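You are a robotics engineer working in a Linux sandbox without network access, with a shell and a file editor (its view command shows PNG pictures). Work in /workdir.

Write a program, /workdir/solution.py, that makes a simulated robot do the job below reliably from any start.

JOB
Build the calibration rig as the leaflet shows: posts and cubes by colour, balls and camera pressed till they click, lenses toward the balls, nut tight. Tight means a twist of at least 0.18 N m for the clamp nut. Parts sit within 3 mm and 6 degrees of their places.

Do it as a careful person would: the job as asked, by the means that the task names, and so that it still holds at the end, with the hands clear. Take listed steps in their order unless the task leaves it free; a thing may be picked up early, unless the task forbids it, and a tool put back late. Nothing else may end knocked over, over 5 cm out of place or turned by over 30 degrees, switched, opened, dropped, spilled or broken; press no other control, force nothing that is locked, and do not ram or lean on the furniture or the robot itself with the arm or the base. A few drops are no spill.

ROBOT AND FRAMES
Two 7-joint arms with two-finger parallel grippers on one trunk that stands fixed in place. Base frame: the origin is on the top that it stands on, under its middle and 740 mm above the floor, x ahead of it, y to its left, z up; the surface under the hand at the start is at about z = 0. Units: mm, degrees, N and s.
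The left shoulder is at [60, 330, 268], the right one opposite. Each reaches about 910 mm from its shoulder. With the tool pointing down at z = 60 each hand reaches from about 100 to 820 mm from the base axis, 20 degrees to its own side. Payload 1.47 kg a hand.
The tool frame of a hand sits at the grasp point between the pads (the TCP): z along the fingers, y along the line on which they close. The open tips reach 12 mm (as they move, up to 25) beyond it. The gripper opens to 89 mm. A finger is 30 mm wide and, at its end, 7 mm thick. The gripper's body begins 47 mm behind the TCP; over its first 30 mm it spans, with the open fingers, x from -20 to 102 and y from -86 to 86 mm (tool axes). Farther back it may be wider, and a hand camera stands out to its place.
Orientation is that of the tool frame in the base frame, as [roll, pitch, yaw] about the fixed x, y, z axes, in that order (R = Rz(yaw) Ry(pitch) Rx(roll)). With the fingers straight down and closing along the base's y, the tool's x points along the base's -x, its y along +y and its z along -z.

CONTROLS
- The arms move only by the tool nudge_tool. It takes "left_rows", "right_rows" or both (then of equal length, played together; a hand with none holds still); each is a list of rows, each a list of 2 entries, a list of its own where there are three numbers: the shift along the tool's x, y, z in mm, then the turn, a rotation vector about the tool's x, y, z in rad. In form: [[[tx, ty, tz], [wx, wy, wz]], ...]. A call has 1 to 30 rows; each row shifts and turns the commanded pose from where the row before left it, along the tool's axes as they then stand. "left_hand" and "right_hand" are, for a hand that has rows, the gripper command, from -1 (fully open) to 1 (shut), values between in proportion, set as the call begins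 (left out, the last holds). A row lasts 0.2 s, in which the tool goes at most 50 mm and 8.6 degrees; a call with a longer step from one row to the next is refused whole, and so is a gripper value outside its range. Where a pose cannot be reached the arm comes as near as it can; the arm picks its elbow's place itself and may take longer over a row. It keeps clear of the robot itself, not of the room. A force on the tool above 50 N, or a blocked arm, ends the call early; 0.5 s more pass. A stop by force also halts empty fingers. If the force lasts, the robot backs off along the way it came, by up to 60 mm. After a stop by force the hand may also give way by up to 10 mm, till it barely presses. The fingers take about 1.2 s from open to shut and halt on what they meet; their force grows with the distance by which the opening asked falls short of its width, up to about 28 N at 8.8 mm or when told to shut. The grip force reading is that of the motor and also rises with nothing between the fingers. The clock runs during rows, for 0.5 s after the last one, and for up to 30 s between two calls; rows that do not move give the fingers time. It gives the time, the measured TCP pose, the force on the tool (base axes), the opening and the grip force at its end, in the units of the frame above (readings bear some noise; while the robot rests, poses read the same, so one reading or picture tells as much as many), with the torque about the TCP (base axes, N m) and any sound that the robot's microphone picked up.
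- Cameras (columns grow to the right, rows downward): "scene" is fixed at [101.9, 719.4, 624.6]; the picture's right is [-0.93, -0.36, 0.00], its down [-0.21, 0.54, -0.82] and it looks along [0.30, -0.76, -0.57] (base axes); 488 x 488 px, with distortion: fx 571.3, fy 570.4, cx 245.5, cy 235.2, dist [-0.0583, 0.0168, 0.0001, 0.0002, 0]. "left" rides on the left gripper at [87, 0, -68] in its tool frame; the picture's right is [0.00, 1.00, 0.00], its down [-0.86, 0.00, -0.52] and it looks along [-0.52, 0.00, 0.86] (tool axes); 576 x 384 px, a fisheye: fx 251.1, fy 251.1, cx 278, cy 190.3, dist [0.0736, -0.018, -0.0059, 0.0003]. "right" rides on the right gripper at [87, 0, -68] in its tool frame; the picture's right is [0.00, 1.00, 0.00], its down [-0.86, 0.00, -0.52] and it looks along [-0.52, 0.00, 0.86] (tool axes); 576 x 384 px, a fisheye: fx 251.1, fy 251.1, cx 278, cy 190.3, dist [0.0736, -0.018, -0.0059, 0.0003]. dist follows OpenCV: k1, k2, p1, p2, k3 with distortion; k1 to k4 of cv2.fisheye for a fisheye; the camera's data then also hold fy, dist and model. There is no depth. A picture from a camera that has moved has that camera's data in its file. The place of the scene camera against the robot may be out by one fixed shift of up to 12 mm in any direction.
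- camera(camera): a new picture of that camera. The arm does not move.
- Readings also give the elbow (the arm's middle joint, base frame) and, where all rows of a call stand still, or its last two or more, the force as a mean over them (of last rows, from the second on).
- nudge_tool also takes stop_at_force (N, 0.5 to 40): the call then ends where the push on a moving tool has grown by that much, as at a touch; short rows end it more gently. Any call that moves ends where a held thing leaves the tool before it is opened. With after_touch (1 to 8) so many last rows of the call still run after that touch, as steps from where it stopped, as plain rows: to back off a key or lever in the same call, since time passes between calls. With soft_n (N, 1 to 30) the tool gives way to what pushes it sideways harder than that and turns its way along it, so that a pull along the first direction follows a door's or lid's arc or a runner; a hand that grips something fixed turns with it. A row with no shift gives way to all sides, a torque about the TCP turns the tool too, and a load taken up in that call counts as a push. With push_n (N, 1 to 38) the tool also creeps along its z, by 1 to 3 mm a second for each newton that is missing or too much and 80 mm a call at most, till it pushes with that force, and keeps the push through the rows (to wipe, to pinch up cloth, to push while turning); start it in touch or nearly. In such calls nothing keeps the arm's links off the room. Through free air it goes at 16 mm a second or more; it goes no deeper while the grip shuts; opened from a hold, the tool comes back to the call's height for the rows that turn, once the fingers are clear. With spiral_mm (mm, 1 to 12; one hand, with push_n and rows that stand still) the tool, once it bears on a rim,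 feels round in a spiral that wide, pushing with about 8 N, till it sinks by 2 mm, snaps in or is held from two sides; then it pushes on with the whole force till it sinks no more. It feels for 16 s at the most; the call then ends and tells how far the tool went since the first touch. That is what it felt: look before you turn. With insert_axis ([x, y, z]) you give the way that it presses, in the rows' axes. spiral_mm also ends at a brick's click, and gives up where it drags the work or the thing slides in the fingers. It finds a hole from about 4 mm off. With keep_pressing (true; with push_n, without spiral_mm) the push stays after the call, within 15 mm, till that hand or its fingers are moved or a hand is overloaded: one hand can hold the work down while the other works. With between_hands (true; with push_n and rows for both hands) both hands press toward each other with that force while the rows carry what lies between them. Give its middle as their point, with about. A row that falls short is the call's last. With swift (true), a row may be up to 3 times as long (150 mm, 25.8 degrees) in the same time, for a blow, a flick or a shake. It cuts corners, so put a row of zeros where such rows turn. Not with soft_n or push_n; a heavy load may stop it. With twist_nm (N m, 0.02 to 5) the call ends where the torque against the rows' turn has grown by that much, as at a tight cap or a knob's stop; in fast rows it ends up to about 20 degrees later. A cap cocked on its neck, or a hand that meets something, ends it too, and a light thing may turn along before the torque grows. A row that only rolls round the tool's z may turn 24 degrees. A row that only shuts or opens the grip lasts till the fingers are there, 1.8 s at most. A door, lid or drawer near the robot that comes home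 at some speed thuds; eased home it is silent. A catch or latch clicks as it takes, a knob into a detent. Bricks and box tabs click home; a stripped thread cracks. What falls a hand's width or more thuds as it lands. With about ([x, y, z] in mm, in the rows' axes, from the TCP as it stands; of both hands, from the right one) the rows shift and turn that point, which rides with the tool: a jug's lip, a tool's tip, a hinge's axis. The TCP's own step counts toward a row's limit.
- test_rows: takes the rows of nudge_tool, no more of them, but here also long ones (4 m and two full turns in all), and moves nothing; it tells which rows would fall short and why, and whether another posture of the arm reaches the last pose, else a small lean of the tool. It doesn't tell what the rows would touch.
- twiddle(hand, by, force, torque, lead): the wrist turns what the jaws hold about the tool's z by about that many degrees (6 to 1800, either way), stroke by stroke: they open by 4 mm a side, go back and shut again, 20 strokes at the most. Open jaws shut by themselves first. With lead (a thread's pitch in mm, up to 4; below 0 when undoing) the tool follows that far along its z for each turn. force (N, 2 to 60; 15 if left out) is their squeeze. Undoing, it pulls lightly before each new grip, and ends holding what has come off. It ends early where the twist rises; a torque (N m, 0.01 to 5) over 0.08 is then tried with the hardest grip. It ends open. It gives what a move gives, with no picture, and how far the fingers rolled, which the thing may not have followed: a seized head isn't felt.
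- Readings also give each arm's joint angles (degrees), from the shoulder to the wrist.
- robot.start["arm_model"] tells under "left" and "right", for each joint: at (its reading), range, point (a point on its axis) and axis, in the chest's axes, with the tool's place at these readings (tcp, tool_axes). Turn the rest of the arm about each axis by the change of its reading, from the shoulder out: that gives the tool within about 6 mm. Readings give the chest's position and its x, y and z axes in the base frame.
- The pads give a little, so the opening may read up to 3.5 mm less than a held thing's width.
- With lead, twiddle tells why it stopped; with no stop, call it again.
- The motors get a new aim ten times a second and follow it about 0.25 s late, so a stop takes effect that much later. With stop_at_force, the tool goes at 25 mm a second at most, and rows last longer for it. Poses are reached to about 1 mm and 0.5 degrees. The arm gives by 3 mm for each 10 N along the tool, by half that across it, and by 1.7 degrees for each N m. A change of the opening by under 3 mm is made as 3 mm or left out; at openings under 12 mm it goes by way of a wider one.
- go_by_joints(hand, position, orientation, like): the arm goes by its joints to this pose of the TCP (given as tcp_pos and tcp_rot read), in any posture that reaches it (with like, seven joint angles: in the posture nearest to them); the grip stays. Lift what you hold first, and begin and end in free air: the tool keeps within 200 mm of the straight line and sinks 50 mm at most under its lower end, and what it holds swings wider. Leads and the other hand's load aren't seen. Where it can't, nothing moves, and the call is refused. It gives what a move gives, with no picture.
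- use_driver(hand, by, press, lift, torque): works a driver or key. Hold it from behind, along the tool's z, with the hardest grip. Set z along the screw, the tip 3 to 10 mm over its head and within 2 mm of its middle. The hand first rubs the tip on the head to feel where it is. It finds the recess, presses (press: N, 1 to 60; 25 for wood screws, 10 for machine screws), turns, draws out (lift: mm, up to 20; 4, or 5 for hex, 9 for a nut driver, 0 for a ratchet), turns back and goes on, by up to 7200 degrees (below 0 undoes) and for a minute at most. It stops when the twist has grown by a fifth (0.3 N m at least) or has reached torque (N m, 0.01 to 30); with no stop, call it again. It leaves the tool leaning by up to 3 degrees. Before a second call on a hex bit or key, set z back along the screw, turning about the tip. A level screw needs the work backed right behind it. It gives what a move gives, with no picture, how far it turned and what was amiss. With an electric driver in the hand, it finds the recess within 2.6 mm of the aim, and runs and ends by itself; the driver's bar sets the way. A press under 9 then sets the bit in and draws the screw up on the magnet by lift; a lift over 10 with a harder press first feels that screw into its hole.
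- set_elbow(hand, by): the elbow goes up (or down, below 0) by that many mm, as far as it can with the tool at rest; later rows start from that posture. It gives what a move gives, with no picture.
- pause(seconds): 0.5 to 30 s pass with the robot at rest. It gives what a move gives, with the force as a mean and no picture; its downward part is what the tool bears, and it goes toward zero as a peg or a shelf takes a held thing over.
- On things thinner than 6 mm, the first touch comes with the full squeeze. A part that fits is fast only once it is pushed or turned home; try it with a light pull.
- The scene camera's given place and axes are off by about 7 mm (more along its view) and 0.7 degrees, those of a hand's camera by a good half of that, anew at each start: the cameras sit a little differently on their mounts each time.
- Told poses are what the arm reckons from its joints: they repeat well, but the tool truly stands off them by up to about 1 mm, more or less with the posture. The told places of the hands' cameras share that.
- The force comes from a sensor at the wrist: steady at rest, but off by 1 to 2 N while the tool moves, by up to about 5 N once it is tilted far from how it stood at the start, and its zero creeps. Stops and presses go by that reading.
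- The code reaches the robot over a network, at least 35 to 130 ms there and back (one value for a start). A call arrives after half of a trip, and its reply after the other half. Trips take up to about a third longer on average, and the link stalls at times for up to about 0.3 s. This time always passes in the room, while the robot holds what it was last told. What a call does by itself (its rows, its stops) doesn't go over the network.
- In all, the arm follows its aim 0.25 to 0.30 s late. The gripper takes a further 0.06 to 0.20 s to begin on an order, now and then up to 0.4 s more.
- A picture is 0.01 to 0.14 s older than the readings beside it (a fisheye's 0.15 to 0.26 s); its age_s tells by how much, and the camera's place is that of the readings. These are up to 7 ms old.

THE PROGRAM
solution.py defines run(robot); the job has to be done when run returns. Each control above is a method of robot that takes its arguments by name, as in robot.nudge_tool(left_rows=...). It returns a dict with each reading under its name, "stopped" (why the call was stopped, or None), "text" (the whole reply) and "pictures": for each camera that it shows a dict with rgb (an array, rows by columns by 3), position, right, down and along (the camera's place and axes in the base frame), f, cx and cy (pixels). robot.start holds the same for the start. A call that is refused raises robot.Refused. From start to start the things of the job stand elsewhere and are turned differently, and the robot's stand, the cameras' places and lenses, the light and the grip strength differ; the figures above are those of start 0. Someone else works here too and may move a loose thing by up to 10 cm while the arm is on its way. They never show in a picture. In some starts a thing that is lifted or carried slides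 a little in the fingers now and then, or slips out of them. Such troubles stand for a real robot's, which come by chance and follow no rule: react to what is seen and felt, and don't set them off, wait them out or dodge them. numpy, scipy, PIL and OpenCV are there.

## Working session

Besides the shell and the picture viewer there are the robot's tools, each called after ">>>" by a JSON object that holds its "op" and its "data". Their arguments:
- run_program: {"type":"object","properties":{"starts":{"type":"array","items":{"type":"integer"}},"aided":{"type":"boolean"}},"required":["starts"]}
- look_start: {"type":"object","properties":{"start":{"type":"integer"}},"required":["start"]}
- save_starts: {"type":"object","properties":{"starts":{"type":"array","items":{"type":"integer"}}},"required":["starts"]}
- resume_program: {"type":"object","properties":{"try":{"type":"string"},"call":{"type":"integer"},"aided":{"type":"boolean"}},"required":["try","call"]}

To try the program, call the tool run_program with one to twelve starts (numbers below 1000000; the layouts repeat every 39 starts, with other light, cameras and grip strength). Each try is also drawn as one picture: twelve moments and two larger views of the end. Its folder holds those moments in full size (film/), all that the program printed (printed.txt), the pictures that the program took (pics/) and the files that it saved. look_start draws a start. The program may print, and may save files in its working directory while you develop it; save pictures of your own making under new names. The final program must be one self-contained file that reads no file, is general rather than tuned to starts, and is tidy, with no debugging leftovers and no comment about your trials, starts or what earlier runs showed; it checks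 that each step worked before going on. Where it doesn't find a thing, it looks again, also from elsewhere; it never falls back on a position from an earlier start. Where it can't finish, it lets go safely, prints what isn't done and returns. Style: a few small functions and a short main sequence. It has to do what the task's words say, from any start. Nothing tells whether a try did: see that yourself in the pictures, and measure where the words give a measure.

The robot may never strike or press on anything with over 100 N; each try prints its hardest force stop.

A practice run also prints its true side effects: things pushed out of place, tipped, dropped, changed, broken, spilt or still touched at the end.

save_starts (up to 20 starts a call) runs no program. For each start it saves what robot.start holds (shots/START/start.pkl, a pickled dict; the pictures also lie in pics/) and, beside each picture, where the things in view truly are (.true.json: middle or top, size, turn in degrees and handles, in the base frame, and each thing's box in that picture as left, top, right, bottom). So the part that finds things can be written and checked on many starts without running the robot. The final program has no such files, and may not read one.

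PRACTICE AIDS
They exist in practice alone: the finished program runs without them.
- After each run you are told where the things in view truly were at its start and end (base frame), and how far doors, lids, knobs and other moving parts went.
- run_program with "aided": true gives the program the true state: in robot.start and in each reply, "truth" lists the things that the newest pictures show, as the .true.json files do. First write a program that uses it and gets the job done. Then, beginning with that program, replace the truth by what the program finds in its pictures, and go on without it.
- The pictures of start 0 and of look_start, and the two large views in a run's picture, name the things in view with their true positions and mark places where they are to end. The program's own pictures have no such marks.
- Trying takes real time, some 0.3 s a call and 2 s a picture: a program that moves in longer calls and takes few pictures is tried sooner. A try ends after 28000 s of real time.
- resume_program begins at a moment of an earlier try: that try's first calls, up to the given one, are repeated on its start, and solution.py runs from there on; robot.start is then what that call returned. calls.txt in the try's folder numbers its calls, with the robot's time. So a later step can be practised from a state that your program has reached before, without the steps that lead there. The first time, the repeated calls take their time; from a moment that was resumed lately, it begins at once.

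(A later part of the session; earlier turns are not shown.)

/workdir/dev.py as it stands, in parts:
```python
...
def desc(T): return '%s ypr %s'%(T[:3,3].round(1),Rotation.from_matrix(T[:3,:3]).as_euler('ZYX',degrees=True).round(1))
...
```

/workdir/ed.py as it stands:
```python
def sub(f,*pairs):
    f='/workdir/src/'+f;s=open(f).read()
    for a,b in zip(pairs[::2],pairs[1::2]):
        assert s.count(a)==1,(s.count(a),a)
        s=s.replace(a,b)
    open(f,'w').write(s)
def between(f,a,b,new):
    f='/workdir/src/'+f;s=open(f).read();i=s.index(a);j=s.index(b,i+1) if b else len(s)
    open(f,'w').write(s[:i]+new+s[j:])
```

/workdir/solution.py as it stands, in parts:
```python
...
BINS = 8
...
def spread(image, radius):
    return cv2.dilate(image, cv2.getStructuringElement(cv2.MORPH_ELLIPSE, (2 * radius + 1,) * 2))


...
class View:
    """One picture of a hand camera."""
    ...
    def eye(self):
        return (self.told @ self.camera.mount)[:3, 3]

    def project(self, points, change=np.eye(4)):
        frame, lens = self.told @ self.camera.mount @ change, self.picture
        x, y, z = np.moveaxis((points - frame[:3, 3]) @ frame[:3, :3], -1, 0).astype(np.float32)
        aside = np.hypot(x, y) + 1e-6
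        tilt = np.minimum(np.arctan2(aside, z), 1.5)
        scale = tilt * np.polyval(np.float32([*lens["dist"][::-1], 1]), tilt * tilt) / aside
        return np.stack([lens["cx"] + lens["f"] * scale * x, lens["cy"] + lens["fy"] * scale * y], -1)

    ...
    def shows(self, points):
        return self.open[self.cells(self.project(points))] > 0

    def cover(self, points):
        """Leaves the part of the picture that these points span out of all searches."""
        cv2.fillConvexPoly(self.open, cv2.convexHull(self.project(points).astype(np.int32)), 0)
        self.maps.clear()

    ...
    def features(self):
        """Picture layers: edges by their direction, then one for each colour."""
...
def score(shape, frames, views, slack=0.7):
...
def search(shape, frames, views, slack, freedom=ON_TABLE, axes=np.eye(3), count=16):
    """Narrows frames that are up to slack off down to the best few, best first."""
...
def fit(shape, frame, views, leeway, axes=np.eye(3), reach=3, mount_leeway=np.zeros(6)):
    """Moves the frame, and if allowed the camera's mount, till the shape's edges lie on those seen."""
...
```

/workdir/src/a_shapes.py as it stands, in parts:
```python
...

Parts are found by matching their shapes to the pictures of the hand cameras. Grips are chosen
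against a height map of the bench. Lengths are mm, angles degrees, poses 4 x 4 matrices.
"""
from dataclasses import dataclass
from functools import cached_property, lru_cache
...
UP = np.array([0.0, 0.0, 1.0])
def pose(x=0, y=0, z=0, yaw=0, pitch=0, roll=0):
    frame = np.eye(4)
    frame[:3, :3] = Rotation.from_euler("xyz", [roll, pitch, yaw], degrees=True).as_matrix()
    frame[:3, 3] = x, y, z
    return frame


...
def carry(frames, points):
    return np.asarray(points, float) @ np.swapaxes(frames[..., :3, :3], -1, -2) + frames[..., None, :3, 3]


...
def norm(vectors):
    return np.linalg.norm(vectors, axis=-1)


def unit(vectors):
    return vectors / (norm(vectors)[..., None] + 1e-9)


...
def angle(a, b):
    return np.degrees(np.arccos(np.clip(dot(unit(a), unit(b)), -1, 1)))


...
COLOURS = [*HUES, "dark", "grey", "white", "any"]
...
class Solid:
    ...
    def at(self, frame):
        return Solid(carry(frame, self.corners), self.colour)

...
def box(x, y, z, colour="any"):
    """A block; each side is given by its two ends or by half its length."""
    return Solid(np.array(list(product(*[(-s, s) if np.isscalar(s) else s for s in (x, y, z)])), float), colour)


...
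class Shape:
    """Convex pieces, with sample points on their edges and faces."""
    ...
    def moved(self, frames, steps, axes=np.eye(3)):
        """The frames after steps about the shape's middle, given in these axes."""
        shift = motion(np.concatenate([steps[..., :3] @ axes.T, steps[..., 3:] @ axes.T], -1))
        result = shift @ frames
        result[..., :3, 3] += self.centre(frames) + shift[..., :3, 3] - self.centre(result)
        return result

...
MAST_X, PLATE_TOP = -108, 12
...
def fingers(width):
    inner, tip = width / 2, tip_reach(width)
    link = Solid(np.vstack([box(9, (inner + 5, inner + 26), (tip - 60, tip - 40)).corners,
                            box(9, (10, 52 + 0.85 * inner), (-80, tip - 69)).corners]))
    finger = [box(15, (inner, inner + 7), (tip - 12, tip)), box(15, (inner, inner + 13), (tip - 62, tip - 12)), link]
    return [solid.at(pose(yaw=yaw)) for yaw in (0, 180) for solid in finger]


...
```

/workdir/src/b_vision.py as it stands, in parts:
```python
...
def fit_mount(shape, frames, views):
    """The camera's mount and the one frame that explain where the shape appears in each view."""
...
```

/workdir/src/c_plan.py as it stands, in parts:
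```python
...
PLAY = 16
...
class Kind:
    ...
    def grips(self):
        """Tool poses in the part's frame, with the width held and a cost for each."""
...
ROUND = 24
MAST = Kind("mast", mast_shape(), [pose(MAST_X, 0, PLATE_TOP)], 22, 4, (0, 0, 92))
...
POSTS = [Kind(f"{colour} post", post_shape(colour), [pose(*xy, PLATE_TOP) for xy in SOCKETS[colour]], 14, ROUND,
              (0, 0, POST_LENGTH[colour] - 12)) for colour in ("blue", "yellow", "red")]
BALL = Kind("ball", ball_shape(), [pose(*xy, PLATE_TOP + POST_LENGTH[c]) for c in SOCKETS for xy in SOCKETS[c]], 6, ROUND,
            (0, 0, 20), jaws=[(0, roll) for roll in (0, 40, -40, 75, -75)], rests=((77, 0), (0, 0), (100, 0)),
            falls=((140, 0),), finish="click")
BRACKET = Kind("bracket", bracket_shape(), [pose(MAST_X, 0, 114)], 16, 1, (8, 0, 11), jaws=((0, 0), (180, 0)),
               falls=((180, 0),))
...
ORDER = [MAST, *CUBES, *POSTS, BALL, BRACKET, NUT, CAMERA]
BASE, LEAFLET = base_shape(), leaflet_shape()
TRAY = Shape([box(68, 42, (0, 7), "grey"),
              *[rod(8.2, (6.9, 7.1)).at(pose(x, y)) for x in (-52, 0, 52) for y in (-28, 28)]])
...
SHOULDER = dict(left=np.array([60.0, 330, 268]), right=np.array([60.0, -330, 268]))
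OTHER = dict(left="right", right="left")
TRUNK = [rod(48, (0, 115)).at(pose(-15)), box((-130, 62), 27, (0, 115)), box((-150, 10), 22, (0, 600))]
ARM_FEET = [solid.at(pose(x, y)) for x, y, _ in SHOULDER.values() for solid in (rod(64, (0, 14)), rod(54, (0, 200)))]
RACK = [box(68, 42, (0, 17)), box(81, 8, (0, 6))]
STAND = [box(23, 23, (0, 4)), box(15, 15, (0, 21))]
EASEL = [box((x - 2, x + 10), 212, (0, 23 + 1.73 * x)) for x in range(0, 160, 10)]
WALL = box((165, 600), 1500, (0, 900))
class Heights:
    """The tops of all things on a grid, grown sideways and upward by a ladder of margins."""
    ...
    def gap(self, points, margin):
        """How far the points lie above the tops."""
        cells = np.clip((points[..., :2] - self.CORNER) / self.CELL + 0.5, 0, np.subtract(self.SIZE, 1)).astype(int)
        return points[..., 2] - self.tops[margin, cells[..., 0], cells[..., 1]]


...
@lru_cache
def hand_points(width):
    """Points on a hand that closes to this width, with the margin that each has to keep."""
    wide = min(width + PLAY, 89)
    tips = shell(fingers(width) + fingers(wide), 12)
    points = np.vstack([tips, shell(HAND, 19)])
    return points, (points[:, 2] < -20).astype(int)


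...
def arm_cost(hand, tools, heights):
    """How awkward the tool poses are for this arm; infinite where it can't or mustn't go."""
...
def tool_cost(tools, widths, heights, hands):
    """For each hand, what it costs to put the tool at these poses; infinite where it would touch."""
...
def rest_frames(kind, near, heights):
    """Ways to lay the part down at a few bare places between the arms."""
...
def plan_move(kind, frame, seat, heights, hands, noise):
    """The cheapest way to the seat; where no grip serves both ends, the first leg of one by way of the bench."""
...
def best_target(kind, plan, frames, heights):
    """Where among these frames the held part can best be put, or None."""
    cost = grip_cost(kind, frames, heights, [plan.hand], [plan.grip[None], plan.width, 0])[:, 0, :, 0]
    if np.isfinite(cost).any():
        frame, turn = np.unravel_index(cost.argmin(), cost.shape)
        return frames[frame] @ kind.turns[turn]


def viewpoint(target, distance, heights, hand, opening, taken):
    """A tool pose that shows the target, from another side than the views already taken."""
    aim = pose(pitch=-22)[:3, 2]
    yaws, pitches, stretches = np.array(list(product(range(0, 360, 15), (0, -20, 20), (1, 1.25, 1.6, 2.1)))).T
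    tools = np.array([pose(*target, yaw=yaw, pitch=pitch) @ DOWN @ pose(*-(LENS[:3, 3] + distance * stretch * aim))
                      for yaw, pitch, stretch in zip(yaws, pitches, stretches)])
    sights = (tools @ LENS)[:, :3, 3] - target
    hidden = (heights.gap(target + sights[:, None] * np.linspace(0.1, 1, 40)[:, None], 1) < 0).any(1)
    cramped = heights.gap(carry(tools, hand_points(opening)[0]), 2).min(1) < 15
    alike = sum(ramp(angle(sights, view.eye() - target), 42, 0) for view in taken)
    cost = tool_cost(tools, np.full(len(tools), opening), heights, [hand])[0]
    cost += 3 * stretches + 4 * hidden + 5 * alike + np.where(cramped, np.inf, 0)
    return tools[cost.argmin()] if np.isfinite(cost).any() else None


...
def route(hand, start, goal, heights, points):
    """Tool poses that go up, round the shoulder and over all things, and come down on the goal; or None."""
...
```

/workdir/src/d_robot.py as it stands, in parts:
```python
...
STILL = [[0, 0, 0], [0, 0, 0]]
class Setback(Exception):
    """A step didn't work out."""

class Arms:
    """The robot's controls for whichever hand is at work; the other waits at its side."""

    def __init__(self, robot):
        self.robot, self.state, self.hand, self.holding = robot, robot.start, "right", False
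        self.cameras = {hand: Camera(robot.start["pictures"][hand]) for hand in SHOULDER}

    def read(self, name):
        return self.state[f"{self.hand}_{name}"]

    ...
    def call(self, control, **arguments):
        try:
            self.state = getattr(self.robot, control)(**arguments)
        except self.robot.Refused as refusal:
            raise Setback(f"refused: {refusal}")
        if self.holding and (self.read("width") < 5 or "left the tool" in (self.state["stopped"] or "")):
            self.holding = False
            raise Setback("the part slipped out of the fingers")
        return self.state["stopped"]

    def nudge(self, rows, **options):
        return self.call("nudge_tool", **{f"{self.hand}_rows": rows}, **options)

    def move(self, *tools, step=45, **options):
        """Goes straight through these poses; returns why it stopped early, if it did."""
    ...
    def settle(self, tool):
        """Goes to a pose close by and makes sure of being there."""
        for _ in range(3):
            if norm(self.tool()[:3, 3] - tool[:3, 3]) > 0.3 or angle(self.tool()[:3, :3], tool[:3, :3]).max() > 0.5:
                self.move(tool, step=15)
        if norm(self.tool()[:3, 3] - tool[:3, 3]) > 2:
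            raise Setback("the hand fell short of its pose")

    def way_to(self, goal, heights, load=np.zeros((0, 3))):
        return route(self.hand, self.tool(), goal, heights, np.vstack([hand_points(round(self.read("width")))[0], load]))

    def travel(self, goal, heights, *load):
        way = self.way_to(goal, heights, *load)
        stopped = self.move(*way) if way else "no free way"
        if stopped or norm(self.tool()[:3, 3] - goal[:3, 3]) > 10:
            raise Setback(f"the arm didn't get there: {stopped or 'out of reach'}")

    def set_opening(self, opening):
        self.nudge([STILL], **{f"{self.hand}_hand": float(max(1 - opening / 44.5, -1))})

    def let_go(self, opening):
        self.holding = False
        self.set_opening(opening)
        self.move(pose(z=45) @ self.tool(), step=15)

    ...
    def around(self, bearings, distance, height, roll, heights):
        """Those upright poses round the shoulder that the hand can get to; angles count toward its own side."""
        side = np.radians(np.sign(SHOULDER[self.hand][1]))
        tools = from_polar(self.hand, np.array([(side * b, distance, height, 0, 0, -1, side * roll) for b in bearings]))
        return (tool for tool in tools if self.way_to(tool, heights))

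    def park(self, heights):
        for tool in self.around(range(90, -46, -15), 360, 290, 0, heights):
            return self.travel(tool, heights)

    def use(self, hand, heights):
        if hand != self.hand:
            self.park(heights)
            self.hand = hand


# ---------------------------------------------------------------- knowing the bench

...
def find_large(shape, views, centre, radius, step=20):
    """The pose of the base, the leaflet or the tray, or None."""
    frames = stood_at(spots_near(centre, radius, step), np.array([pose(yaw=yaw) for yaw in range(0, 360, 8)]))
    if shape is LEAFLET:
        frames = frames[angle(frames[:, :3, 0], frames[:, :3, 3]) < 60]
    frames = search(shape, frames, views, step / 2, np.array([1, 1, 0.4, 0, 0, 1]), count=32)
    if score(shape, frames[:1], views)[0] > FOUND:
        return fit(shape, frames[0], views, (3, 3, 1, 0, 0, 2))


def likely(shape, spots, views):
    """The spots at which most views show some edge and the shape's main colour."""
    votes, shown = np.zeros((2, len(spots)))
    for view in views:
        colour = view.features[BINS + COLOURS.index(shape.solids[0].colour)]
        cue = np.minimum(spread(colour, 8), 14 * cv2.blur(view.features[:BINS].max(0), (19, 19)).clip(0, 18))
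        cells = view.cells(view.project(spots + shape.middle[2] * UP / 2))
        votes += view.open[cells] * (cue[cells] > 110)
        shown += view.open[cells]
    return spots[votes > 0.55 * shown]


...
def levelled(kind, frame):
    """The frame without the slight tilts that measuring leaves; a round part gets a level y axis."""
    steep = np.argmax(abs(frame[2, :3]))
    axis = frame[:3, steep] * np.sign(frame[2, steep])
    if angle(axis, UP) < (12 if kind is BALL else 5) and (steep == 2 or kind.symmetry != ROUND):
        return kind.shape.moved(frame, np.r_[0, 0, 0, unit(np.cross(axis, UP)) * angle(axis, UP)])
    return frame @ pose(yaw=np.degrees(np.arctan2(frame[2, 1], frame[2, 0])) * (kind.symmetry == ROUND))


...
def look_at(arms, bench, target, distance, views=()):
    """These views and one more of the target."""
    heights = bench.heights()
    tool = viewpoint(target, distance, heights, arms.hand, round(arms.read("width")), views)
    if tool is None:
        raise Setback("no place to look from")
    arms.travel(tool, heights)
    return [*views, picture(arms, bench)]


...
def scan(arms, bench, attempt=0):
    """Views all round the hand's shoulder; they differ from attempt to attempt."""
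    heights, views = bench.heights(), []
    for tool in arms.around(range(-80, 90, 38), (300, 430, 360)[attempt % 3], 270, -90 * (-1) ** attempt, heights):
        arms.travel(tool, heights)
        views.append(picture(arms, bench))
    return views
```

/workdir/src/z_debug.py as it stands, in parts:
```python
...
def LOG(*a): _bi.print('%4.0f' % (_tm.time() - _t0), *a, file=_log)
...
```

```bash
cd /workdir && python - <<'E'
from ed import *
between('d_robot.py','# ---------------------------------------------------------------- knowing the bench',None,'')
s=open('src/d_robot.py').read().rstrip()+'\n';open('src/d_robot.py','w').write(s)
sub('c_plan.py','STAND = [box(23, 23, (0, 4)), box(15, 15, (0, 21))]\n','',
'TRAY = Shape(','STAND = [box(22, 22, (-3, 0), "grey"), box(15, 15, (0, 18), "grey")]\nMAST_IN_STAND = replace(MAST, shape=Shape(MAST.shape.solids + STAND))\nTRAY = Shape(')
sub('a_shapes.py','import dataclass','import dataclass, replace')
E
cat > src/e_bench.py <<'E'


# ---------------------------------------------------------------- knowing the bench

LIKELY, SURE = 0.12, 0.25
STANDING = np.array([1, 1, 0.5, 0, 0, 1])
LEANING = np.array([1, 1, 0.7, 0.4, 0.4, 1])


class Bench:
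    """Where things are: for each kind the likeliest loose frames first, and the seats that are filled."""

    def __init__(self):
        self.base = self.leaflet = None
        self.fixtures = []
        self.loose = {kind: [] for kind in ORDER}
        self.built = []

    def missing(self, kind):
        return [index for index in range(len(kind.seats)) if (kind, index) not in self.built]

    def frames(self, kind):
        seated = [self.base @ kind.seats[index] for other, index in self.built if other is kind]
        return seated + self.loose[kind][:len(self.missing(kind))]

    def furniture(self):
        leaflet = [solid.at(self.leaflet) for solid in (*EASEL, WALL)]
        return TRUNK + ARM_FEET + self.fixtures + leaflet + [solid.at(self.base) for solid in BASE.solids]

    def heights(self):
        parts = [solid.at(frame) for kind in ORDER for frame in self.frames(kind) for solid in kind.shape.solids]
        return Heights(self.furniture() + (parts or [box((100, 800), 800, (0, 130))]))

    def spots(self, kind, centre=(300, 0, 0), radius=750):
        """Places where a further part of this kind could lie, on the bench or on something flat."""
        spots = spots_near(centre, radius, 5)
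        for frame in self.frames(kind):
            spots = spots[norm((spots - kind.shape.centre(frame))[:, :2]) > 12]
        floor = -1 - Heights(self.furniture()).gap(spots, 0) + 100 * (spots[:, 0] < -80)
        return np.vstack([spots[floor < 22], (spots + floor[:, None] * UP)[(floor > 5) & (floor < 18)]])


def spots_near(centre, radius, step):
    offsets = np.array(list(product(*[np.arange(-radius, radius + 1, step)] * 2, [0])))
    return offsets[norm(offsets) <= radius] + np.multiply(centre, (1.0, 1, 0))


def stood_at(spots, stances):
    frames = np.broadcast_to(stances, (len(spots), *stances.shape[-3:])).copy()
    frames[..., :3, 3] += spots[:, None]
    return frames.reshape(-1, 4, 4)


def match(shape, frame, views, slack=1.0):
    return score(shape, frame[None], views, slack)[0]


def find_large(shape, views, centre, radius, step=20):
    """The pose of the base, the leaflet or the tray, or None."""
    frames = stood_at(spots_near(centre, radius, step), np.array([pose(yaw=yaw) for yaw in range(0, 360, 8)]))
    if shape is LEAFLET:
        frames = frames[angle(frames[:, :3, 0], frames[:, :3, 3]) < 60]
    frame = search(shape, frames, views, step / 2, STANDING, count=32)[0]
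    return fit(shape, frame, views, 2 * STANDING) if match(shape, frame, views, 2) > 0.2 else None


def promising(shape, spots, views):
    """The spots at which most views show some edge and the shape's main colour."""
    votes, shown = np.zeros((2, len(spots)))
    for view in views:
        colour = spread(view.features[BINS + COLOURS.index(shape.solids[0].colour)], 8)
        cue = (colour > 110) & (cv2.blur(view.features[:BINS].max(0), (25, 25)) > 6)
        cells = view.cells(view.project(spots + 15 * UP))
        weight = view.open[cells] / norm(spots - view.eye()) ** 4
        votes += weight * cue[cells]
        shown += weight
    return spots[votes > 0.55 * shown]


def find_parts(kind, rests, spots, views, count, freedom):
    """The frames near these spots that match the part best, best first."""
    shape, stances = kind.shape, kind.stances(rests)
    if len(spots) > 100:
        spots = promising(shape, spots, views)
    if len(spots) > 80 * count:
        sample = stances[np.random.default_rng(0).integers(len(stances), size=(len(spots), min(len(stances), 4)))]
        merit = score(shape, stood_at(spots, sample), views, 3).reshape(len(spots), -1).max(1)
        spots = spots[np.argsort(-merit)[:80 * count]]
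    frames, found = stood_at(spots, stances), []
    scores = score(shape, frames, views, 3)
    while len(found) < count and len(frames):
        near = norm(shape.centre(frames) - shape.centre(frames[scores.argmax()])) < 20
        found.append(search(shape, frames[near], views, 3, freedom, count=10)[0])
        frames, scores = frames[~near], scores[~near]
    merits = [match(shape, frame, views, 2) for frame in found]
    return [found[k] for k in np.argsort(merits)[::-1] if merits[k] > LIKELY]


def levelled(kind, frame):
    """The frame without the slight tilts that measuring leaves; a round part gets a level y axis."""
    steep = np.argmax(abs(frame[2, :3]))
    axis = frame[:3, steep] * np.sign(frame[2, steep])
    if angle(axis, UP) < (25 if kind is BALL else 5) and (steep == 2 or kind.symmetry != ROUND):
        return kind.shape.moved(frame, np.r_[0, 0, 0, unit(np.cross(axis, UP)) * angle(axis, UP)])
    return frame @ pose(yaw=np.degrees(np.arctan2(frame[2, 1], frame[2, 0])) * (kind.symmetry == ROUND))


def picture(arms, bench):
    """A view in which the leaflet's drawings are left out."""
    view = arms.view()
    view.cover(carry(bench.leaflet @ pose(z=5, yaw=-90, roll=60), list(product((-210, 210), (10, 150, 300), [0]))))
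    return view


def look_at(arms, bench, target, distance, views=()):
    """These views and one more of the target."""
    heights = bench.heights()
    tool = viewpoint(target, distance, heights, arms.hand, arms.outline(), views)
    if tool is None:
        raise Setback("no place to look from")
    arms.travel(tool, heights)
    return [*views, picture(arms, bench)]


def get_bearings(arms, bench):
    views = [View(arms.robot.start["pictures"][hand], arms.cameras[hand], 89) for hand in SHOULDER]
    bench.leaflet = find_large(LEAFLET, views[:1], (550, 0, 0), 400)
    bench.base = find_large(BASE, views[:1], (350, 0, 0), 350)


def calibrate(bench, views):
    """Finds how a hand's camera really sits, from its views of the base."""
    clear = [view for view in views[3:] if view.shows(carry(bench.base, BASE.corners)).mean() > 0.8]
    for slack, used in ((10, views[:3]), (2, views[:3] + clear)):
        frames = [search(BASE, bench.base[None], [view], slack, np.array([1, 1, 1, 0.05, 0.05, 0.2]))[0] for view in used]
        frames = [fit(BASE, frame, [view], (5, 5, 5, 1, 1, 1), reach=4) for frame, view in zip(frames, used)]
        views[0].camera.mount, bench.base = fit_mount(BASE, frames, used)


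def scan(arms, bench, attempt=0):
    """Views all round the hand's shoulder; they differ from attempt to attempt."""
    heights, views = bench.heights(), []
    bearings = sorted(range(-80, 90, 38), reverse=bool(abs(arms.tool()[1, 3]) > 400))
    for tool in arms.around(bearings, (300, 430, 360)[attempt % 3], 270, -90 * (-1) ** attempt, heights):
        arms.travel(tool, heights)
        views.append(picture(arms, bench))
    return views


def first_survey(arms, bench):
    """Calibrates both hand cameras, then finds the parts and the holders they stand in."""
    views = []
    for hand in SHOULDER:
        arms.use(hand, bench.heights())
        own = []
        for x in (-60, 70, 0):
            own = look_at(arms, bench, carry(bench.base, [(x, 0, PLATE_TOP)])[0], 250, own)
        own += scan(arms, bench)
        calibrate(bench, own)
        views += own
    spots = bench.spots(MAST)
    spots = spots[(abs(carry(np.linalg.inv(bench.base), spots)) > (135, 80, 99)).any(1) & (spots[:, 2] == 0)]
    for kind in ORDER:
        bench.loose[kind] = find_parts(MAST_IN_STAND if kind is MAST else kind, kind.rests, spots, views,
                                       len(kind.seats) + 3, STANDING)
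    posts = np.array([frame[:3, 3] for kind in POSTS for frame in bench.frames(kind)])
    row = np.linalg.svd(posts - posts.mean(0))[2][0]
    rack = pose(*posts.mean(0)[:2], yaw=np.degrees(np.arctan2(row[1], row[0])))
    tray = find_large(TRAY, views, rack[:3, 3], 170, 10)
    holders = [(RACK, rack), (TRAY.solids[:1] + RACK[1:], tray), *[(STAND, frame) for frame in bench.frames(MAST)]]
    bench.fixtures = [solid.at(frame) for solids, frame in holders if frame is not None for solid in solids]


def search_bench(arms, bench, kind, attempt):
    """Looks all over the bench for a part, however it may lie."""
    views = scan(arms, bench, attempt)
    arms.use(OTHER[arms.hand], bench.heights())
    views += scan(arms, bench, attempt)
    bench.loose[kind] = find_parts(kind, kind.rests + kind.falls, bench.spots(kind), views, len(bench.missing(kind)) + 2, STANDING)


def inspect(arms, bench, kind):
    """Measures the next loose part from two sides. If it isn't there, notes where it went instead."""
    centre = kind.shape.centre(bench.loose[kind][0])
    views = look_at(arms, bench, centre, 160, look_at(arms, bench, centre, 160))
    del bench.loose[kind][0]
    for radius in (10, 170):
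        for frame in find_parts(kind, kind.rests + kind.falls, bench.spots(kind, centre, radius), views, 1 + radius // 100, LEANING)[:1]:
            frame = fit(kind.shape, frame, views, (1, 1, 1, 3, 3, 3))
            if match(kind.shape, frame, views) > SURE:
                bench.loose[kind].insert(0, levelled(kind, frame))
                if norm(kind.shape.centre(frame) - centre) < 35:
                    return views
                raise Setback("it lies elsewhere")
    raise Setback("it isn't there")


def locate_base(arms, bench, views):
    """Updates the base's pose, looking again if it has been moved; returns how far that was."""
    before = bench.base
    frame = fit(BASE, before, views, (0.5, 0.5, 0.05, 0, 0, 0.3), reach=5)
    for distance in (300, 400, 450):
        if frame is not None and match(BASE, frame, views) > SURE:
            bench.base = frame
            return norm(carry(frame, BASE.corners) - carry(before, BASE.corners)).max()
        arms.move(pose(z=max(260 - arms.tool()[2, 3], 0)) @ arms.tool())
        views = look_at(arms, bench, BASE.centre(before), distance, views)[-1:]
        frame = find_large(BASE, views, before[:3, 3], distance / 2)
    raise Setback("the base is out of sight")
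E
cat > src/f_job.py <<'E'


# ---------------------------------------------------------------- building

def choose_plan(arms, bench, kind, seat, attempt):
    """The plan for the next loose part; later attempts try other grips."""
    frame = bench.loose[kind].pop(0)
    plan = plan_move(kind, frame, bench.base @ seat, bench.heights(), [arms.hand, OTHER[arms.hand]], 0.7 * attempt)
    bench.loose[kind].insert(0, frame)
    return plan


def pick(arms, bench, kind, plan, views):
    """Takes the part after a last look from just above it."""
    shape, opening, heights = kind.shape, min(plan.width + PLAY, 89), bench.heights()
    arms.use(plan.hand, heights)
    arms.set_opening(opening)
    arms.travel(pose(z=45) @ plan.source @ plan.grip, heights)
    view = picture(arms, bench)
    views = [view] + [other for other in views if other.camera is view.camera]
    source = fit(shape, plan.source, views, (1, 1, 0.5, 0, 0, 2))
    if match(shape, source, [view], 1.5) < LIKELY and view.shows(shape.centre(source)):
        raise Setback("it has moved")
    grasp = source @ plan.grip
    arms.move(pose(z=36) @ grasp)
    arms.move(grasp, stop_at_force=7)
    if arms.tool()[2, 3] > grasp[2, 3] + 3:
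        arms.let_go(opening)
        raise Setback("something is in the fingers' way")
    arms.settle(grasp)
    arms.set_opening(0)
    if not -3 < arms.read("width") - plan.width < 2 and (plan.seated or arms.read("width") < 8):
        arms.let_go(opening)
        raise Setback("the fingers didn't close on it squarely")
    del bench.loose[kind][0]
    arms.load = carry(np.linalg.inv(plan.grip), shape.points[::8])
    arms.move(pose(z=30) @ arms.tool(), step=8)


def check_grip(arms, kind, plan, view):
    """Corrects the plan's grip by where the part shows between the fingers."""
    tool = arms.tool()
    held = tool @ np.linalg.inv(plan.grip)
    slid = search(kind.shape, held[None], [view], 5, np.array([1, 0.1, 1, 0, 0.5, 0]), tool[:3, :3])[0]
    if match(kind.shape, slid, [view], 0.5) > match(kind.shape, held, [view], 0.5) + 0.15:
        held = slid
    held = fit(kind.shape, held, [view], (0.15, 0.1, 0.15, 0.1, 0.4, 0.1), tool[:3, :3])
    plan.grip = np.linalg.inv(held) @ tool


def aim(bench, kind, seat, view):
    """The seat's pose, corrected by the sight of the built part that bears it."""
    bearers = [(other, bench.base @ other.seats[index]) for other, index in bench.built
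               if kind.name in ("ball", "bracket") and norm((other.seats[index] - seat)[:2, 3]) < 1
               or kind.name in ("nut", "camera") and other is BRACKET]
    for other, frame in bearers[:1]:
        seen = fit(other.shape, frame, [view], (0.15, 0.15, 0.05, 0.1, 0.1, 0.4))
        return seen @ np.linalg.inv(frame) @ bench.base @ seat
    return bench.base @ seat


def press(arms, force, spiral):
    """Feels for the opening round the present place and pushes down into it."""
    arms.nudge([STILL] * 2, push_n=force, spiral_mm=spiral, insert_axis=(-arms.tool()[2, :3]).tolist())


def click_home(arms, kind, goal):
    for _ in range(14):
        if arms.clicked or arms.read("contact_force")[2] > 38 or arms.tool()[2, 3] < goal[2, 3] - 5:
            break
        arms.move(pose(z=-2.5) @ arms.tool(), step=1.3)
    return arms.clicked


def screw_home(arms, goal):
    arms.load = None
    for _ in range(6):
        stopped = arms.call("twiddle", hand=arms.hand, by=1800, lead=1, torque=0.25, force=15)
        if stopped:
            return "torque" in stopped and arms.tool()[2, 3] < goal[2, 3] + 3
    return False


def insert(arms, kind, goal):
    """Lowers the part into its seat by feel; True if it went home."""
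    arms.clicked = False
    arms.settle(pose(z=kind.depth + 3) @ goal)
    arms.move(pose(z=-3) @ goal, step=3, stop_at_force=4)
    if arms.tool()[2, 3] - goal[2, 3] > max(kind.depth - 2.5, 3) and not arms.clicked:
        press(arms, 8, 3)
    short = arms.tool()[2, 3] - goal[2, 3]
    if kind.finish == "click":
        return click_home(arms, kind, goal)
    if kind.finish == "twist":
        return short < kind.depth - 2 and screw_home(arms, goal)
    if short > 2:
        press(arms, 15, 2)
    return arms.tool()[2, 3] - goal[2, 3] < 3


def deliver(arms, bench, kind, plan, seat):
    """Carries the held part to its seat and puts it in; False if it is still in the hand."""
    for _ in range(4):
        heights, before = bench.heights(), bench.base @ seat
        target = best_target(kind, plan, before[None], heights)
        if target is None or arms.load is None:
            break
        hover = pose(z=kind.depth + 12) @ target @ plan.grip
        arms.travel(hover, heights)
        view = picture(arms, bench)
        check_grip(arms, kind, plan, view)
        if locate_base(arms, bench, [view]) < 6 and norm((arms.tool() - hover)[:3, 3]) < 6:
            if insert(arms, kind, aim(bench, kind, seat, view) @ np.linalg.inv(before) @ target @ plan.grip):
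                return True
            arms.move(pose(z=kind.depth + 6) @ arms.tool(), step=8)
    return False


def lay_down(arms, bench, kind, plan):
    """Sets the held part down on a bare place."""
    heights, target = bench.heights(), plan.target
    if plan.seated:
        target = best_target(kind, plan, rest_frames(kind, arms.tool()[:3, 3], heights), heights)
    target = plan.source if target is None else target
    arms.travel(pose(z=20) @ target @ plan.grip, heights)
    arms.move(pose(z=-1) @ target @ plan.grip, step=3, stop_at_force=3)
    bench.loose[kind].insert(0, target)
    arms.let_go(plan.width + PLAY)


def is_seated(kind, frame, views):
    seen = fit(kind.shape, frame, views, (0.5, 0.5, 0.5, 1, 1, 1), reach=4)
    shift = norm(kind.shape.centre(seen) - kind.shape.centre(frame))
    return match(kind.shape, seen, views) > LIKELY and shift < 2.5 and angle(seen[:3, :3].T, frame[:3, :3].T).max() < 5


def confirm(arms, bench, kind, seat, views):
    """Whether the part shows in its seat, in these views or else in two close ones."""
    if is_seated(kind, bench.base @ seat, views):
        return True
    centre = kind.shape.centre(bench.base @ seat)
    views = look_at(arms, bench, centre, 160, look_at(arms, bench, centre, 160))
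    locate_base(arms, bench, views)
    return is_seated(kind, bench.base @ seat, views)


def move_part(arms, bench, kind, seat, attempt):
    """Fetches a part and seats it, or lays it down for a better grip; True once it is seated."""
    arms.use(choose_plan(arms, bench, kind, seat, attempt).hand, bench.heights())
    views = inspect(arms, bench, kind)
    plan = choose_plan(arms, bench, kind, seat, attempt)
    if not np.isfinite(plan.cost):
        bench.loose[kind].insert(len(bench.missing(kind)) - 1, bench.loose[kind].pop(0))
        raise Setback("no grip reaches it")
    pick(arms, bench, kind, plan, views)
    try:
        if plan.seated and deliver(arms, bench, kind, plan, seat):
            arms.let_go(plan.width + PLAY)
            return confirm(arms, bench, kind, seat, [picture(arms, bench)])
    finally:
        if arms.load is not None:
            lay_down(arms, bench, kind, plan)
    return False


def install(arms, bench, kind, index):
    searches = 0
    for attempt in range(12):
        try:
            if not bench.loose[kind]:
                search_bench(arms, bench, kind, searches)
                searches += 1
            elif move_part(arms, bench, kind, kind.seats[index], max(attempt - 1, 0)):
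                bench.built.append((kind, index))
                return True
        except Dropped as drop:
            print(f"{kind.name}: {drop}")
            bench.loose[kind].insert(0, pose(*arms.tool()[:2, 3]) @ kind.stances(kind.falls)[0])
            arms.let_go(max(arms.read("width"), 30))
        except Setback as setback:
            print(f"{kind.name}: {setback}")
    return False


def run(robot):
    arms, bench = Arms(robot), Bench()
    get_bearings(arms, bench)
    first_survey(arms, bench)
    for kind in ORDER:
        for index in bench.missing(kind):
            install(arms, bench, kind, index)
    arms.park(bench.heights())
    print("Not done:", [kind.name for kind in ORDER if bench.missing(kind)])
E
python - <<'E'
from ed import *
sub('d_robot.py','''self.hand, self.holding = robot, robot.start, "right", False''','''self.hand = robot, robot.start, "right"
        self.load, self.clicked = None, False''',
'''        if self.holding and (self.read("width") < 5 or "left the tool" in (self.state["stopped"] or "")):
            self.holding = False
            raise Setback("the part slipped out of the fingers")''','''        self.clicked |= any(word in self.state["text"].partition("heard")[2] for word in ("snap", "click"))
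        if self.load is not None and (self.read("width") < 5 or "left the tool" in (self.state["stopped"] or "")):
            self.load = None
            raise Dropped("it slipped out of the fingers")''',
'class Arms:','''class Dropped(Setback):
    """The held part fell."""


class Arms:''','        self.holding = False\n','        self.load = None\n')
between('d_robot.py','    def way_to(','        stopped = self.move(*way)','''    def outline(self):
        """Points on the hand and on what it holds, in the tool's frame."""
        points = hand_points(min(round(self.read("width")), 89), 0)[0]
        return points if self.load is None else np.vstack([points, self.load])

    def way_to(self, goal, heights):
        return route(self.hand, self.tool(), goal, heights, self.outline())

    def travel(self, goal, heights):
        way = self.way_to(goal, heights)
''')
sub('c_plan.py','def hand_points(width):','def hand_points(width, play=PLAY):','min(width + PLAY, 89)','min(width + play, 89)',
'hand, opening, taken):','hand, outline, taken):','hand_points(opening)[0]), 2).min(1) < 15','outline), 2).min(1) < 15',
'cost = tool_cost(tools, np.full(len(tools), opening), heights, [hand])[0]\n    cost += 3','cost = arm_cost(hand, tools, heights) + abs(pitches) / 30\n    cost += 3')
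E
cat >> src/z_debug.py <<'E'
def print(*a): LOG('PRINT', *a); _bi.print(*a)
_NM = {'mast': 'camera mast', 'orange cube': 'orange tag cube', 'green cube': 'green tag cube', 'ball': 'marker ball', 'bracket': 'camera bracket', 'nut': 'clamp nut', 'camera': 'stereo camera'}
def _tr(kind, T):
    c = carry(T, kind.shape.corners); c = (c.min(0) + c.max(0)) / 2
    t = [t for t in _G.get('truth') or [] if t['name'] == _NM.get(kind.name, kind.name) and norm(c - t['centre']) < 25]
    return 'truth-est %s yaw %s tilt %s' % (t[0]['centre'] - c, t[0]['yaw'], t[0]['tilt']) if t else ''
def _wrap(name, before=None, after=None):
    f = globals()[name]
    def w(*a, **k):
        b = before(*a, **k) if before else None
        r = f(*a, **k)
        if after: after(r, b, *a, **k)
        return r
    globals()[name] = w
_ev = []
def _note(what, **k): _ev.append(dict(what=what, pic=len(_meta) - 1, **k)); _pk.dump(_ev, open('ev.pkl', 'wb'))
def _state(arms, bench): return dict(base=bench.base, leaflet=bench.leaflet, fix=[s.corners for s in bench.fixtures], loose={k.name: list(v) for k, v in bench.loose.items()},
    built=[(k.name, i) for k, i in bench.built], hand=arms.hand, cams={h: (c.grey, c.mount) for h, c in arms.cameras.items()}, call=arms.robot.n)
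_wrap('calibrate', None, lambda r, b, bench, v: LOG('CAL', desc(bench.base), 'mount', desc(v[0].camera.mount), ['%.2f' % match(BASE, bench.base, [x]) for x in v[:3]]))
_wrap('find_parts', None, lambda r, b, kind, rests, spots, views, *a: LOG('FIND', kind.name, len(spots), ['%s %.2f' % (kind.shape.centre(f).astype(int), match(kind.shape, f, views)) for f in r]))
_wrap('install', lambda arms, bench, kind, i: (LOG('INSTALL', kind.name, i, 'call', arms.robot.n), _note('install', kind=kind.name, index=i, state=_state(arms, bench))))
_wrap('inspect', None, lambda r, b, arms, bench, kind: (LOG('SEEN', kind.name, desc(bench.loose[kind][0]), '%.2f' % match(kind.shape, bench.loose[kind][0], r), _tr(kind, bench.loose[kind][0])), _note('seen', kind=kind.name, frame=bench.loose[kind][0], state=_state(arms, bench))))
_wrap('pick', lambda arms, bench, kind, p, v: LOG('PLAN', kind.name, p.hand, 'seated' if p.seated else 'VIA ' + desc(p.target), 'cost %.1f w %.1f' % (p.cost, p.width), 'tilts %.0f %.0f' % (angle((p.source @ p.grip)[:3, 2], -UP), angle((p.target @ p.grip)[:3, 2], -UP)), 'hold', carry(np.linalg.inv(p.grip), [kind.hold])[0]))
def _cg(r, g, arms, kind, p, view):
    a, b = np.linalg.inv(g), np.linalg.inv(p.grip); T = arms.tool()
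    LOG('GRIP', kind.name, 'foot', (b - a)[:3, 3], 'rot', Rotation.from_matrix((b @ g)[:3, :3]).as_rotvec(degrees=True), '%.2f->%.2f' % (match(kind.shape, T @ a, [view], .5), match(kind.shape, T @ b, [view], .5)), _tr(kind, T @ b))
    _note('grip', kind=kind.name, before=T @ a, frame=T @ b)
_wrap('check_grip', lambda arms, kind, p, view: p.grip, _cg)
_wrap('locate_base', lambda arms, bench, v: bench.base, lambda r, b, arms, bench, v: LOG('BASE moved %.1f' % r, desc(bench.base), '%.2f' % match(BASE, bench.base, v)))
_wrap('aim', None, lambda r, b, bench, kind, seat, view: (LOG('AIM', desc(np.linalg.inv(bench.base @ seat) @ r)), _note('aim', kind=kind.name, frame=r, base=bench.base)))
_wrap('insert', None, lambda r, b, arms, kind, goal: LOG('INSERT', kind.name, r, 'off(tool axes)', goal[:3, :3].T @ (arms.tool() - goal)[:3, 3], 'dz %.1f' % (arms.tool() - goal)[2, 3], 'F', arms.read('contact_force')))
def _is(r, b, kind, frame, views):
    seen = fit(kind.shape, frame, views, (0.5, 0.5, 0.5, 1, 1, 1), reach=4); _note('seated', kind=kind.name, frame=seen, ok=r)
    LOG('SEATED', kind.name, r, kind.shape.centre(seen) - kind.shape.centre(frame), '%.1f deg' % angle(seen[:3, :3].T, frame[:3, :3].T).max(), '%.2f' % match(kind.shape, seen, views), _tr(kind, frame))
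_wrap('is_seated', None, _is)
E
cat > build.sh <<'E'
cd /workdir; if [ "$1" = final ]; then cat src/[a-y]_*.py > solution.py; else cat src/[a-y]_*.py src/z_debug.py $1 > solution.py; fi; python -m py_compile solution.py; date
E
sh build.sh
```

```text
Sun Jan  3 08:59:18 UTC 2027
```

>>> {"op": "run_program", "data": {"starts": [0,3,18], "aided": true}}

```text
start 0: the program ran to its end; ended at 4129 s after 2014 calls; force stops 1, the hardest at 64 N; side effects: none; picture: runs/015_start0/film.png
truly, at the start (base frame, mm): rig base middle [300.0, -13.0, 17.0], turned -16.0 degrees; red post middle [392.0, -342.0, 29.0], turned -90.0 degrees; yellow post middle [392.0, -238.0, 39.0], turned -90.0 degrees; blue post middle [448.0, -290.0, 49.0], turned -90.0 degrees; red post middle [392.0, -290.0, 29.0], turned -90.0 degrees; blue post middle [448.0, -342.0, 49.0], turned -90.0 degrees; yellow post middle [448.0, -238.0, 39.0], turned -90.0 degrees; green tag cube middle [274.0, 199.0, 17.0], turned -115.0 degrees; orange tag cube middle [396.0, 254.0, 17.0], turned -39.0 degrees; camera mast middle [460.0, 170.0, 66.0], turned -90.0 degrees; camera bracket middle [127.0, 208.0, 9.0], turned -114.0 degrees; marker ball middle [186.0, -163.0, 11.0], turned 66.0 degrees; marker ball middle [177.0, -215.0, 11.0], turned 77.0 degrees; marker ball middle [216.0, -321.0, 11.0], turned 2.0 degrees; marker ball middle [362.0, -236.0, 11.0], turned -21.0 degrees; marker ball middle [328.0, -290.0, 19.0], turned -90.0 degrees
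truly, at the end (base frame, mm): rig base middle [300.0, -13.0, 17.0], turned -16.0 degrees; red post middle [420.0, -6.0, 38.0], turned -163.0 degrees; yellow post middle [292.0, 50.0, 48.0], turned -40.0 degrees; blue post middle [360.0, 30.0, 58.0], turned -89.0 degrees; red post middle [260.0, -61.0, 38.0], turned -73.0 degrees; blue post middle [454.0, -335.0, 49.0], turned -78.0 degrees; yellow post middle [327.0, -81.0, 48.0], turned -68.0 degrees; green tag cube middle [309.0, 210.0, 17.0], turned -46.0 degrees; orange tag cube middle [230.0, 66.0, 29.0], turned -16.0 degrees; camera mast middle [197.0, 17.0, 75.0], turned -17.0 degrees; camera bracket middle [127.0, 208.0, 9.0], turned -114.0 degrees; marker ball middle [420.0, -6.0, 73.0], turned -151.0 degrees; marker ball middle [327.0, -81.0, 93.0], turned 75.0 degrees; marker ball middle [360.0, 30.0, 113.0], turned -169.0 degrees; marker ball middle [292.0, 50.0, 93.0], turned 7.0 degrees; marker ball middle [359.0, 138.0, 11.0], turned 170.0 degrees
n cube: the arm didn't get there: out of reach
green cube: the arm didn't get there: out of reach
green cube: the arm didn't get there: out of reach
green cube: it isn't there
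green cube: it isn't there
blue post: it lies elsewhere
blue post: it isn't there
blue post: it isn't there
blue post: the arm didn't get there: no free way
blue post: the arm didn't get there: no free way
blue post: the arm didn't get there: no free way
blue post: the arm didn't get there: no free way
blue post: the arm didn't get there: no free way
blue post: the arm didn't get there: no free way
blue post: the arm didn't get there: no free way
blue post: the arm didn't get there: no free way
blue post: the arm didn't get there: no free way
blue post: the arm didn't get there: no free way
blue post: the arm didn't get there: no free way
ball: it slipped out of the fingers
ball: it lies elsewhere
ball: the arm didn't get there: stopped in row 21 (right hand): the force on the tool passed its limit at 64 N (the readings are from after the stop); the commanded pose is now the measured one
ball: it has moved
ball: it has moved
ball: the arm didn't get there: out of reach
ball: the arm didn't get there: out of reach
ball: the arm didn't get there: out of reach
ball: the fingers didn't close on it squarely
ball: the fingers didn't close on it squarely
ball: it has moved
bracket: no grip reaches it
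bracket: no grip reaches it
bracket: no grip reaches it
bracket: no grip reaches it
bracket: no grip reaches it
bracket: no grip reaches it
bracket: no grip reaches it
bracket: no grip reaches it
bracket: no grip reaches it
bracket: no grip reaches it
bracket: no grip reaches it
bracket: no grip reaches it
nut: it lies elsewhere
nut: it lies elsewhere
nut: it lies elsewhere
nut: it lies elsewhere
nut: it lies elsewhere
nut: it isn't there
nut: it isn't there
nut: no place to look from
nut: no place to look from
nut: no place to look from
camera: it slipped out of the fingers
camera: it lies elsewhere
camera: it slipped out of the fingers
camera: it isn't there
camera: the arm didn't get there: no free way
camera: the arm didn't get there: no free way
camera: the arm didn't get there: no free way
camera: the arm didn't get there: no free way
camera: the arm didn't get there: no free way
camera: the arm didn't get there: no free way
camera: the arm didn't get there: no free way
camera: the arm didn't get there: no free way
Not done: ['green cube', 'blue post', 'ball', 'bracket', 'nut', 'camera']

start 3: the program ran to its end; ended at 4907 s after 2725 calls; force stops 0; side effects: none; picture: runs/015_start3/film.png
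truly, at the start (base frame, mm): rig base middle [455.0, -55.0, 17.0], turned -89.0 degrees; red post middle [392.0, -342.0, 29.0], turned -90.0 degrees; yellow post middle [392.0, -238.0, 39.0], turned -90.0 degrees; blue post middle [448.0, -290.0, 49.0], turned -90.0 degrees; red post middle [392.0, -290.0, 29.0], turned -90.0 degrees; blue post middle [448.0, -342.0, 49.0], turned -90.0 degrees; yellow post middle [448.0, -238.0, 39.0], turned -90.0 degrees; green tag cube middle [246.0, 176.0, 17.0], turned -88.0 degrees; orange tag cube middle [327.0, 286.0, 17.0], turned 168.0 degrees; camera mast middle [460.0, 170.0, 66.0], turned -90.0 degrees; camera bracket middle [172.0, 30.0, 9.0], turned 125.0 degrees; marker ball middle [150.0, -260.0, 11.0], turned -127.0 degrees; marker ball middle [272.0, -290.0, 19.0], turned -90.0 degrees; marker ball middle [180.0, -321.0, 11.0], turned -14.0 degrees; marker ball middle [328.0, -238.0, 19.0], turned -90.0 degrees; marker ball middle [353.0, -324.0, 13.0], turned 85.0 degrees
truly, at the end (base frame, mm): rig base middle [455.0, -55.0, 17.0], turned -89.0 degrees; red post middle [497.0, -168.0, 38.0], turned -33.0 degrees; yellow post middle [398.0, -101.0, 48.0], turned -11.0 degrees; blue post middle [416.0, -169.0, 58.0], turned -77.0 degrees; red post middle [396.0, -31.0, 38.0], turned -10.0 degrees; blue post middle [513.0, -100.0, 58.0], turned -86.0 degrees; yellow post middle [512.0, -29.0, 48.0], turned 17.0 degrees; green tag cube middle [280.0, 196.0, 17.0], turned -135.0 degrees; orange tag cube middle [280.0, -61.0, 17.0], turned 90.0 degrees; camera mast middle [453.0, 53.0, 75.0], turned -89.0 degrees; camera bracket middle [453.0, 32.0, 122.0], turned -89.0 degrees; marker ball middle [396.0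, -31.0, 73.0], turned -164.0 degrees; marker ball middle [398.0, -101.0, 93.0], turned 0.0 degrees; marker ball middle [513.0, -100.0, 113.0], turned 62.0 degrees; marker ball middle [512.0, -29.0, 93.0], turned -67.0 degrees; marker ball middle [416.0, -169.0, 113.0], turned 154.0 degrees
orange cube: it isn't there
solution.py:1263: UserWarning: Gimbal lock detected. Setting third angle to zero since it is not possible to uniquely determine all angles.
  b = before(*a, **k) if before else None
solution.py:1265: UserWarning: Gimbal lock detected. Setting third angle to zero since it is not possible to uniquely determine all angles.
  if after: after(r, b, *a, **k)
orange cube: it has moved
green cube: the arm didn't get there: out of reach
green cube: it isn't there
green cube: the arm didn't get there: out of reach
Not done: ['orange cube', 'green cube', 'nut', 'camera']

start 18: the program ran to its end; ended at 5417 s after 2698 calls; force stops 0; side effects: none; picture: runs/015_start18/film.png
truly, at the start (base frame, mm): rig base middle [461.0, 38.0, 17.0], turned -85.0 degrees; red post middle [392.0, -242.0, 29.0], turned -90.0 degrees; yellow post middle [392.0, -138.0, 39.0], turned -90.0 degrees; blue post middle [448.0, -190.0, 49.0], turned -90.0 degrees; red post middle [392.0, -190.0, 29.0], turned -90.0 degrees; blue post middle [448.0, -242.0, 49.0], turned -90.0 degrees; yellow post middle [448.0, -138.0, 39.0], turned -90.0 degrees; green tag cube middle [304.0, 131.0, 17.0], turned -59.0 degrees; orange tag cube middle [152.0, 246.0, 17.0], turned 93.0 degrees; camera mast middle [460.0, 270.0, 66.0], turned -90.0 degrees; camera bracket middle [332.0, 341.0, 9.0], turned 9.0 degrees; marker ball middle [185.0, -160.0, 11.0],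 turned 104.0 degrees; marker ball middle [272.0, -190.0, 19.0], turned -90.0 degrees; marker ball middle [167.0, -244.0, 11.0], turned 74.0 degrees; marker ball middle [328.0, -138.0, 19.0], turned -90.0 degrees; marker ball middle [328.0, -190.0, 19.0], turned -90.0 degrees
truly, at the end (base frame, mm): rig base middle [461.0, 38.0, 17.0], turned -85.0 degrees; red post middle [400.0, 57.0, 38.0], turned 131.0 degrees; yellow post middle [408.0, -13.0, 48.0], turned -22.0 degrees; blue post middle [330.0, 272.0, 6.0], turned 45.0 degrees; red post middle [511.0, -71.0, 38.0], turned -7.0 degrees; blue post middle [523.0, -2.0, 58.0], turned -101.0 degrees; yellow post middle [517.0, 68.0, 48.0], turned -73.0 degrees; green tag cube middle [396.0, 122.0, 29.0], turned -85.0 degrees; orange tag cube middle [175.0, -60.0, 17.0], turned 0.0 degrees; camera mast middle [451.0, 145.0, 75.0], turned -174.0 degrees; camera bracket middle [332.0, 341.0, 9.0], turned 9.0 degrees; marker ball middle [370.0, -334.0, 11.0], turned -171.0 degrees; marker ball middle [400.0, 57.0, 73.0], turned 3.0 degrees; marker ball middle [408.0, -13.0, 93.0], turned -174.0 degrees; marker ball middle [517.0, 68.0, 93.0], turned -105.0 degrees; marker ball middle [511.0, -71.0, 73.0], turned 129.0 degrees
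solution.py:1265: UserWarning: Gimbal lock detected. Setting third angle to zero since it is not possible to uniquely determine all angles.
  if after: after(r, b, *a, **k)
solution.py:1263: UserWarning: Gimbal lock detected. Setting third angle to zero since it is not possible to uniquely determine all angles.
  b = before(*a, **k) if before else None
orange cube: it has moved
orange cube: it lies elsewhere
orange cube: it has moved
orange cube: the hand fell short of its pose
orange cube: something is in the fingers' way
green cube: the arm didn't get there: no free way
green cube: the arm didn't get there: out of reach
green cube: the arm didn't get there: out of reach
green cube: the arm didn't get there: out of reach
blue post: it has moved
ball: it isn't there
ball: it isn't there
ball: it has moved
ball: the arm didn't get there: out of reach
ball: it has moved
bracket: no grip reaches it
bracket: no grip reaches it
bracket: no grip reaches it
bracket: no grip reaches it
bracket: no grip reaches it
bracket: no grip reaches it
bracket: no grip reaches it
bracket: no grip reaches it
bracket: no grip reaches it
bracket: no grip reaches it
bracket: no grip reaches it
bracket: no grip reaches it
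camera: no grip reaches it
camera: no grip reaches it
Not done: ['orange cube', 'ball', 'bracket', 'camera']
```

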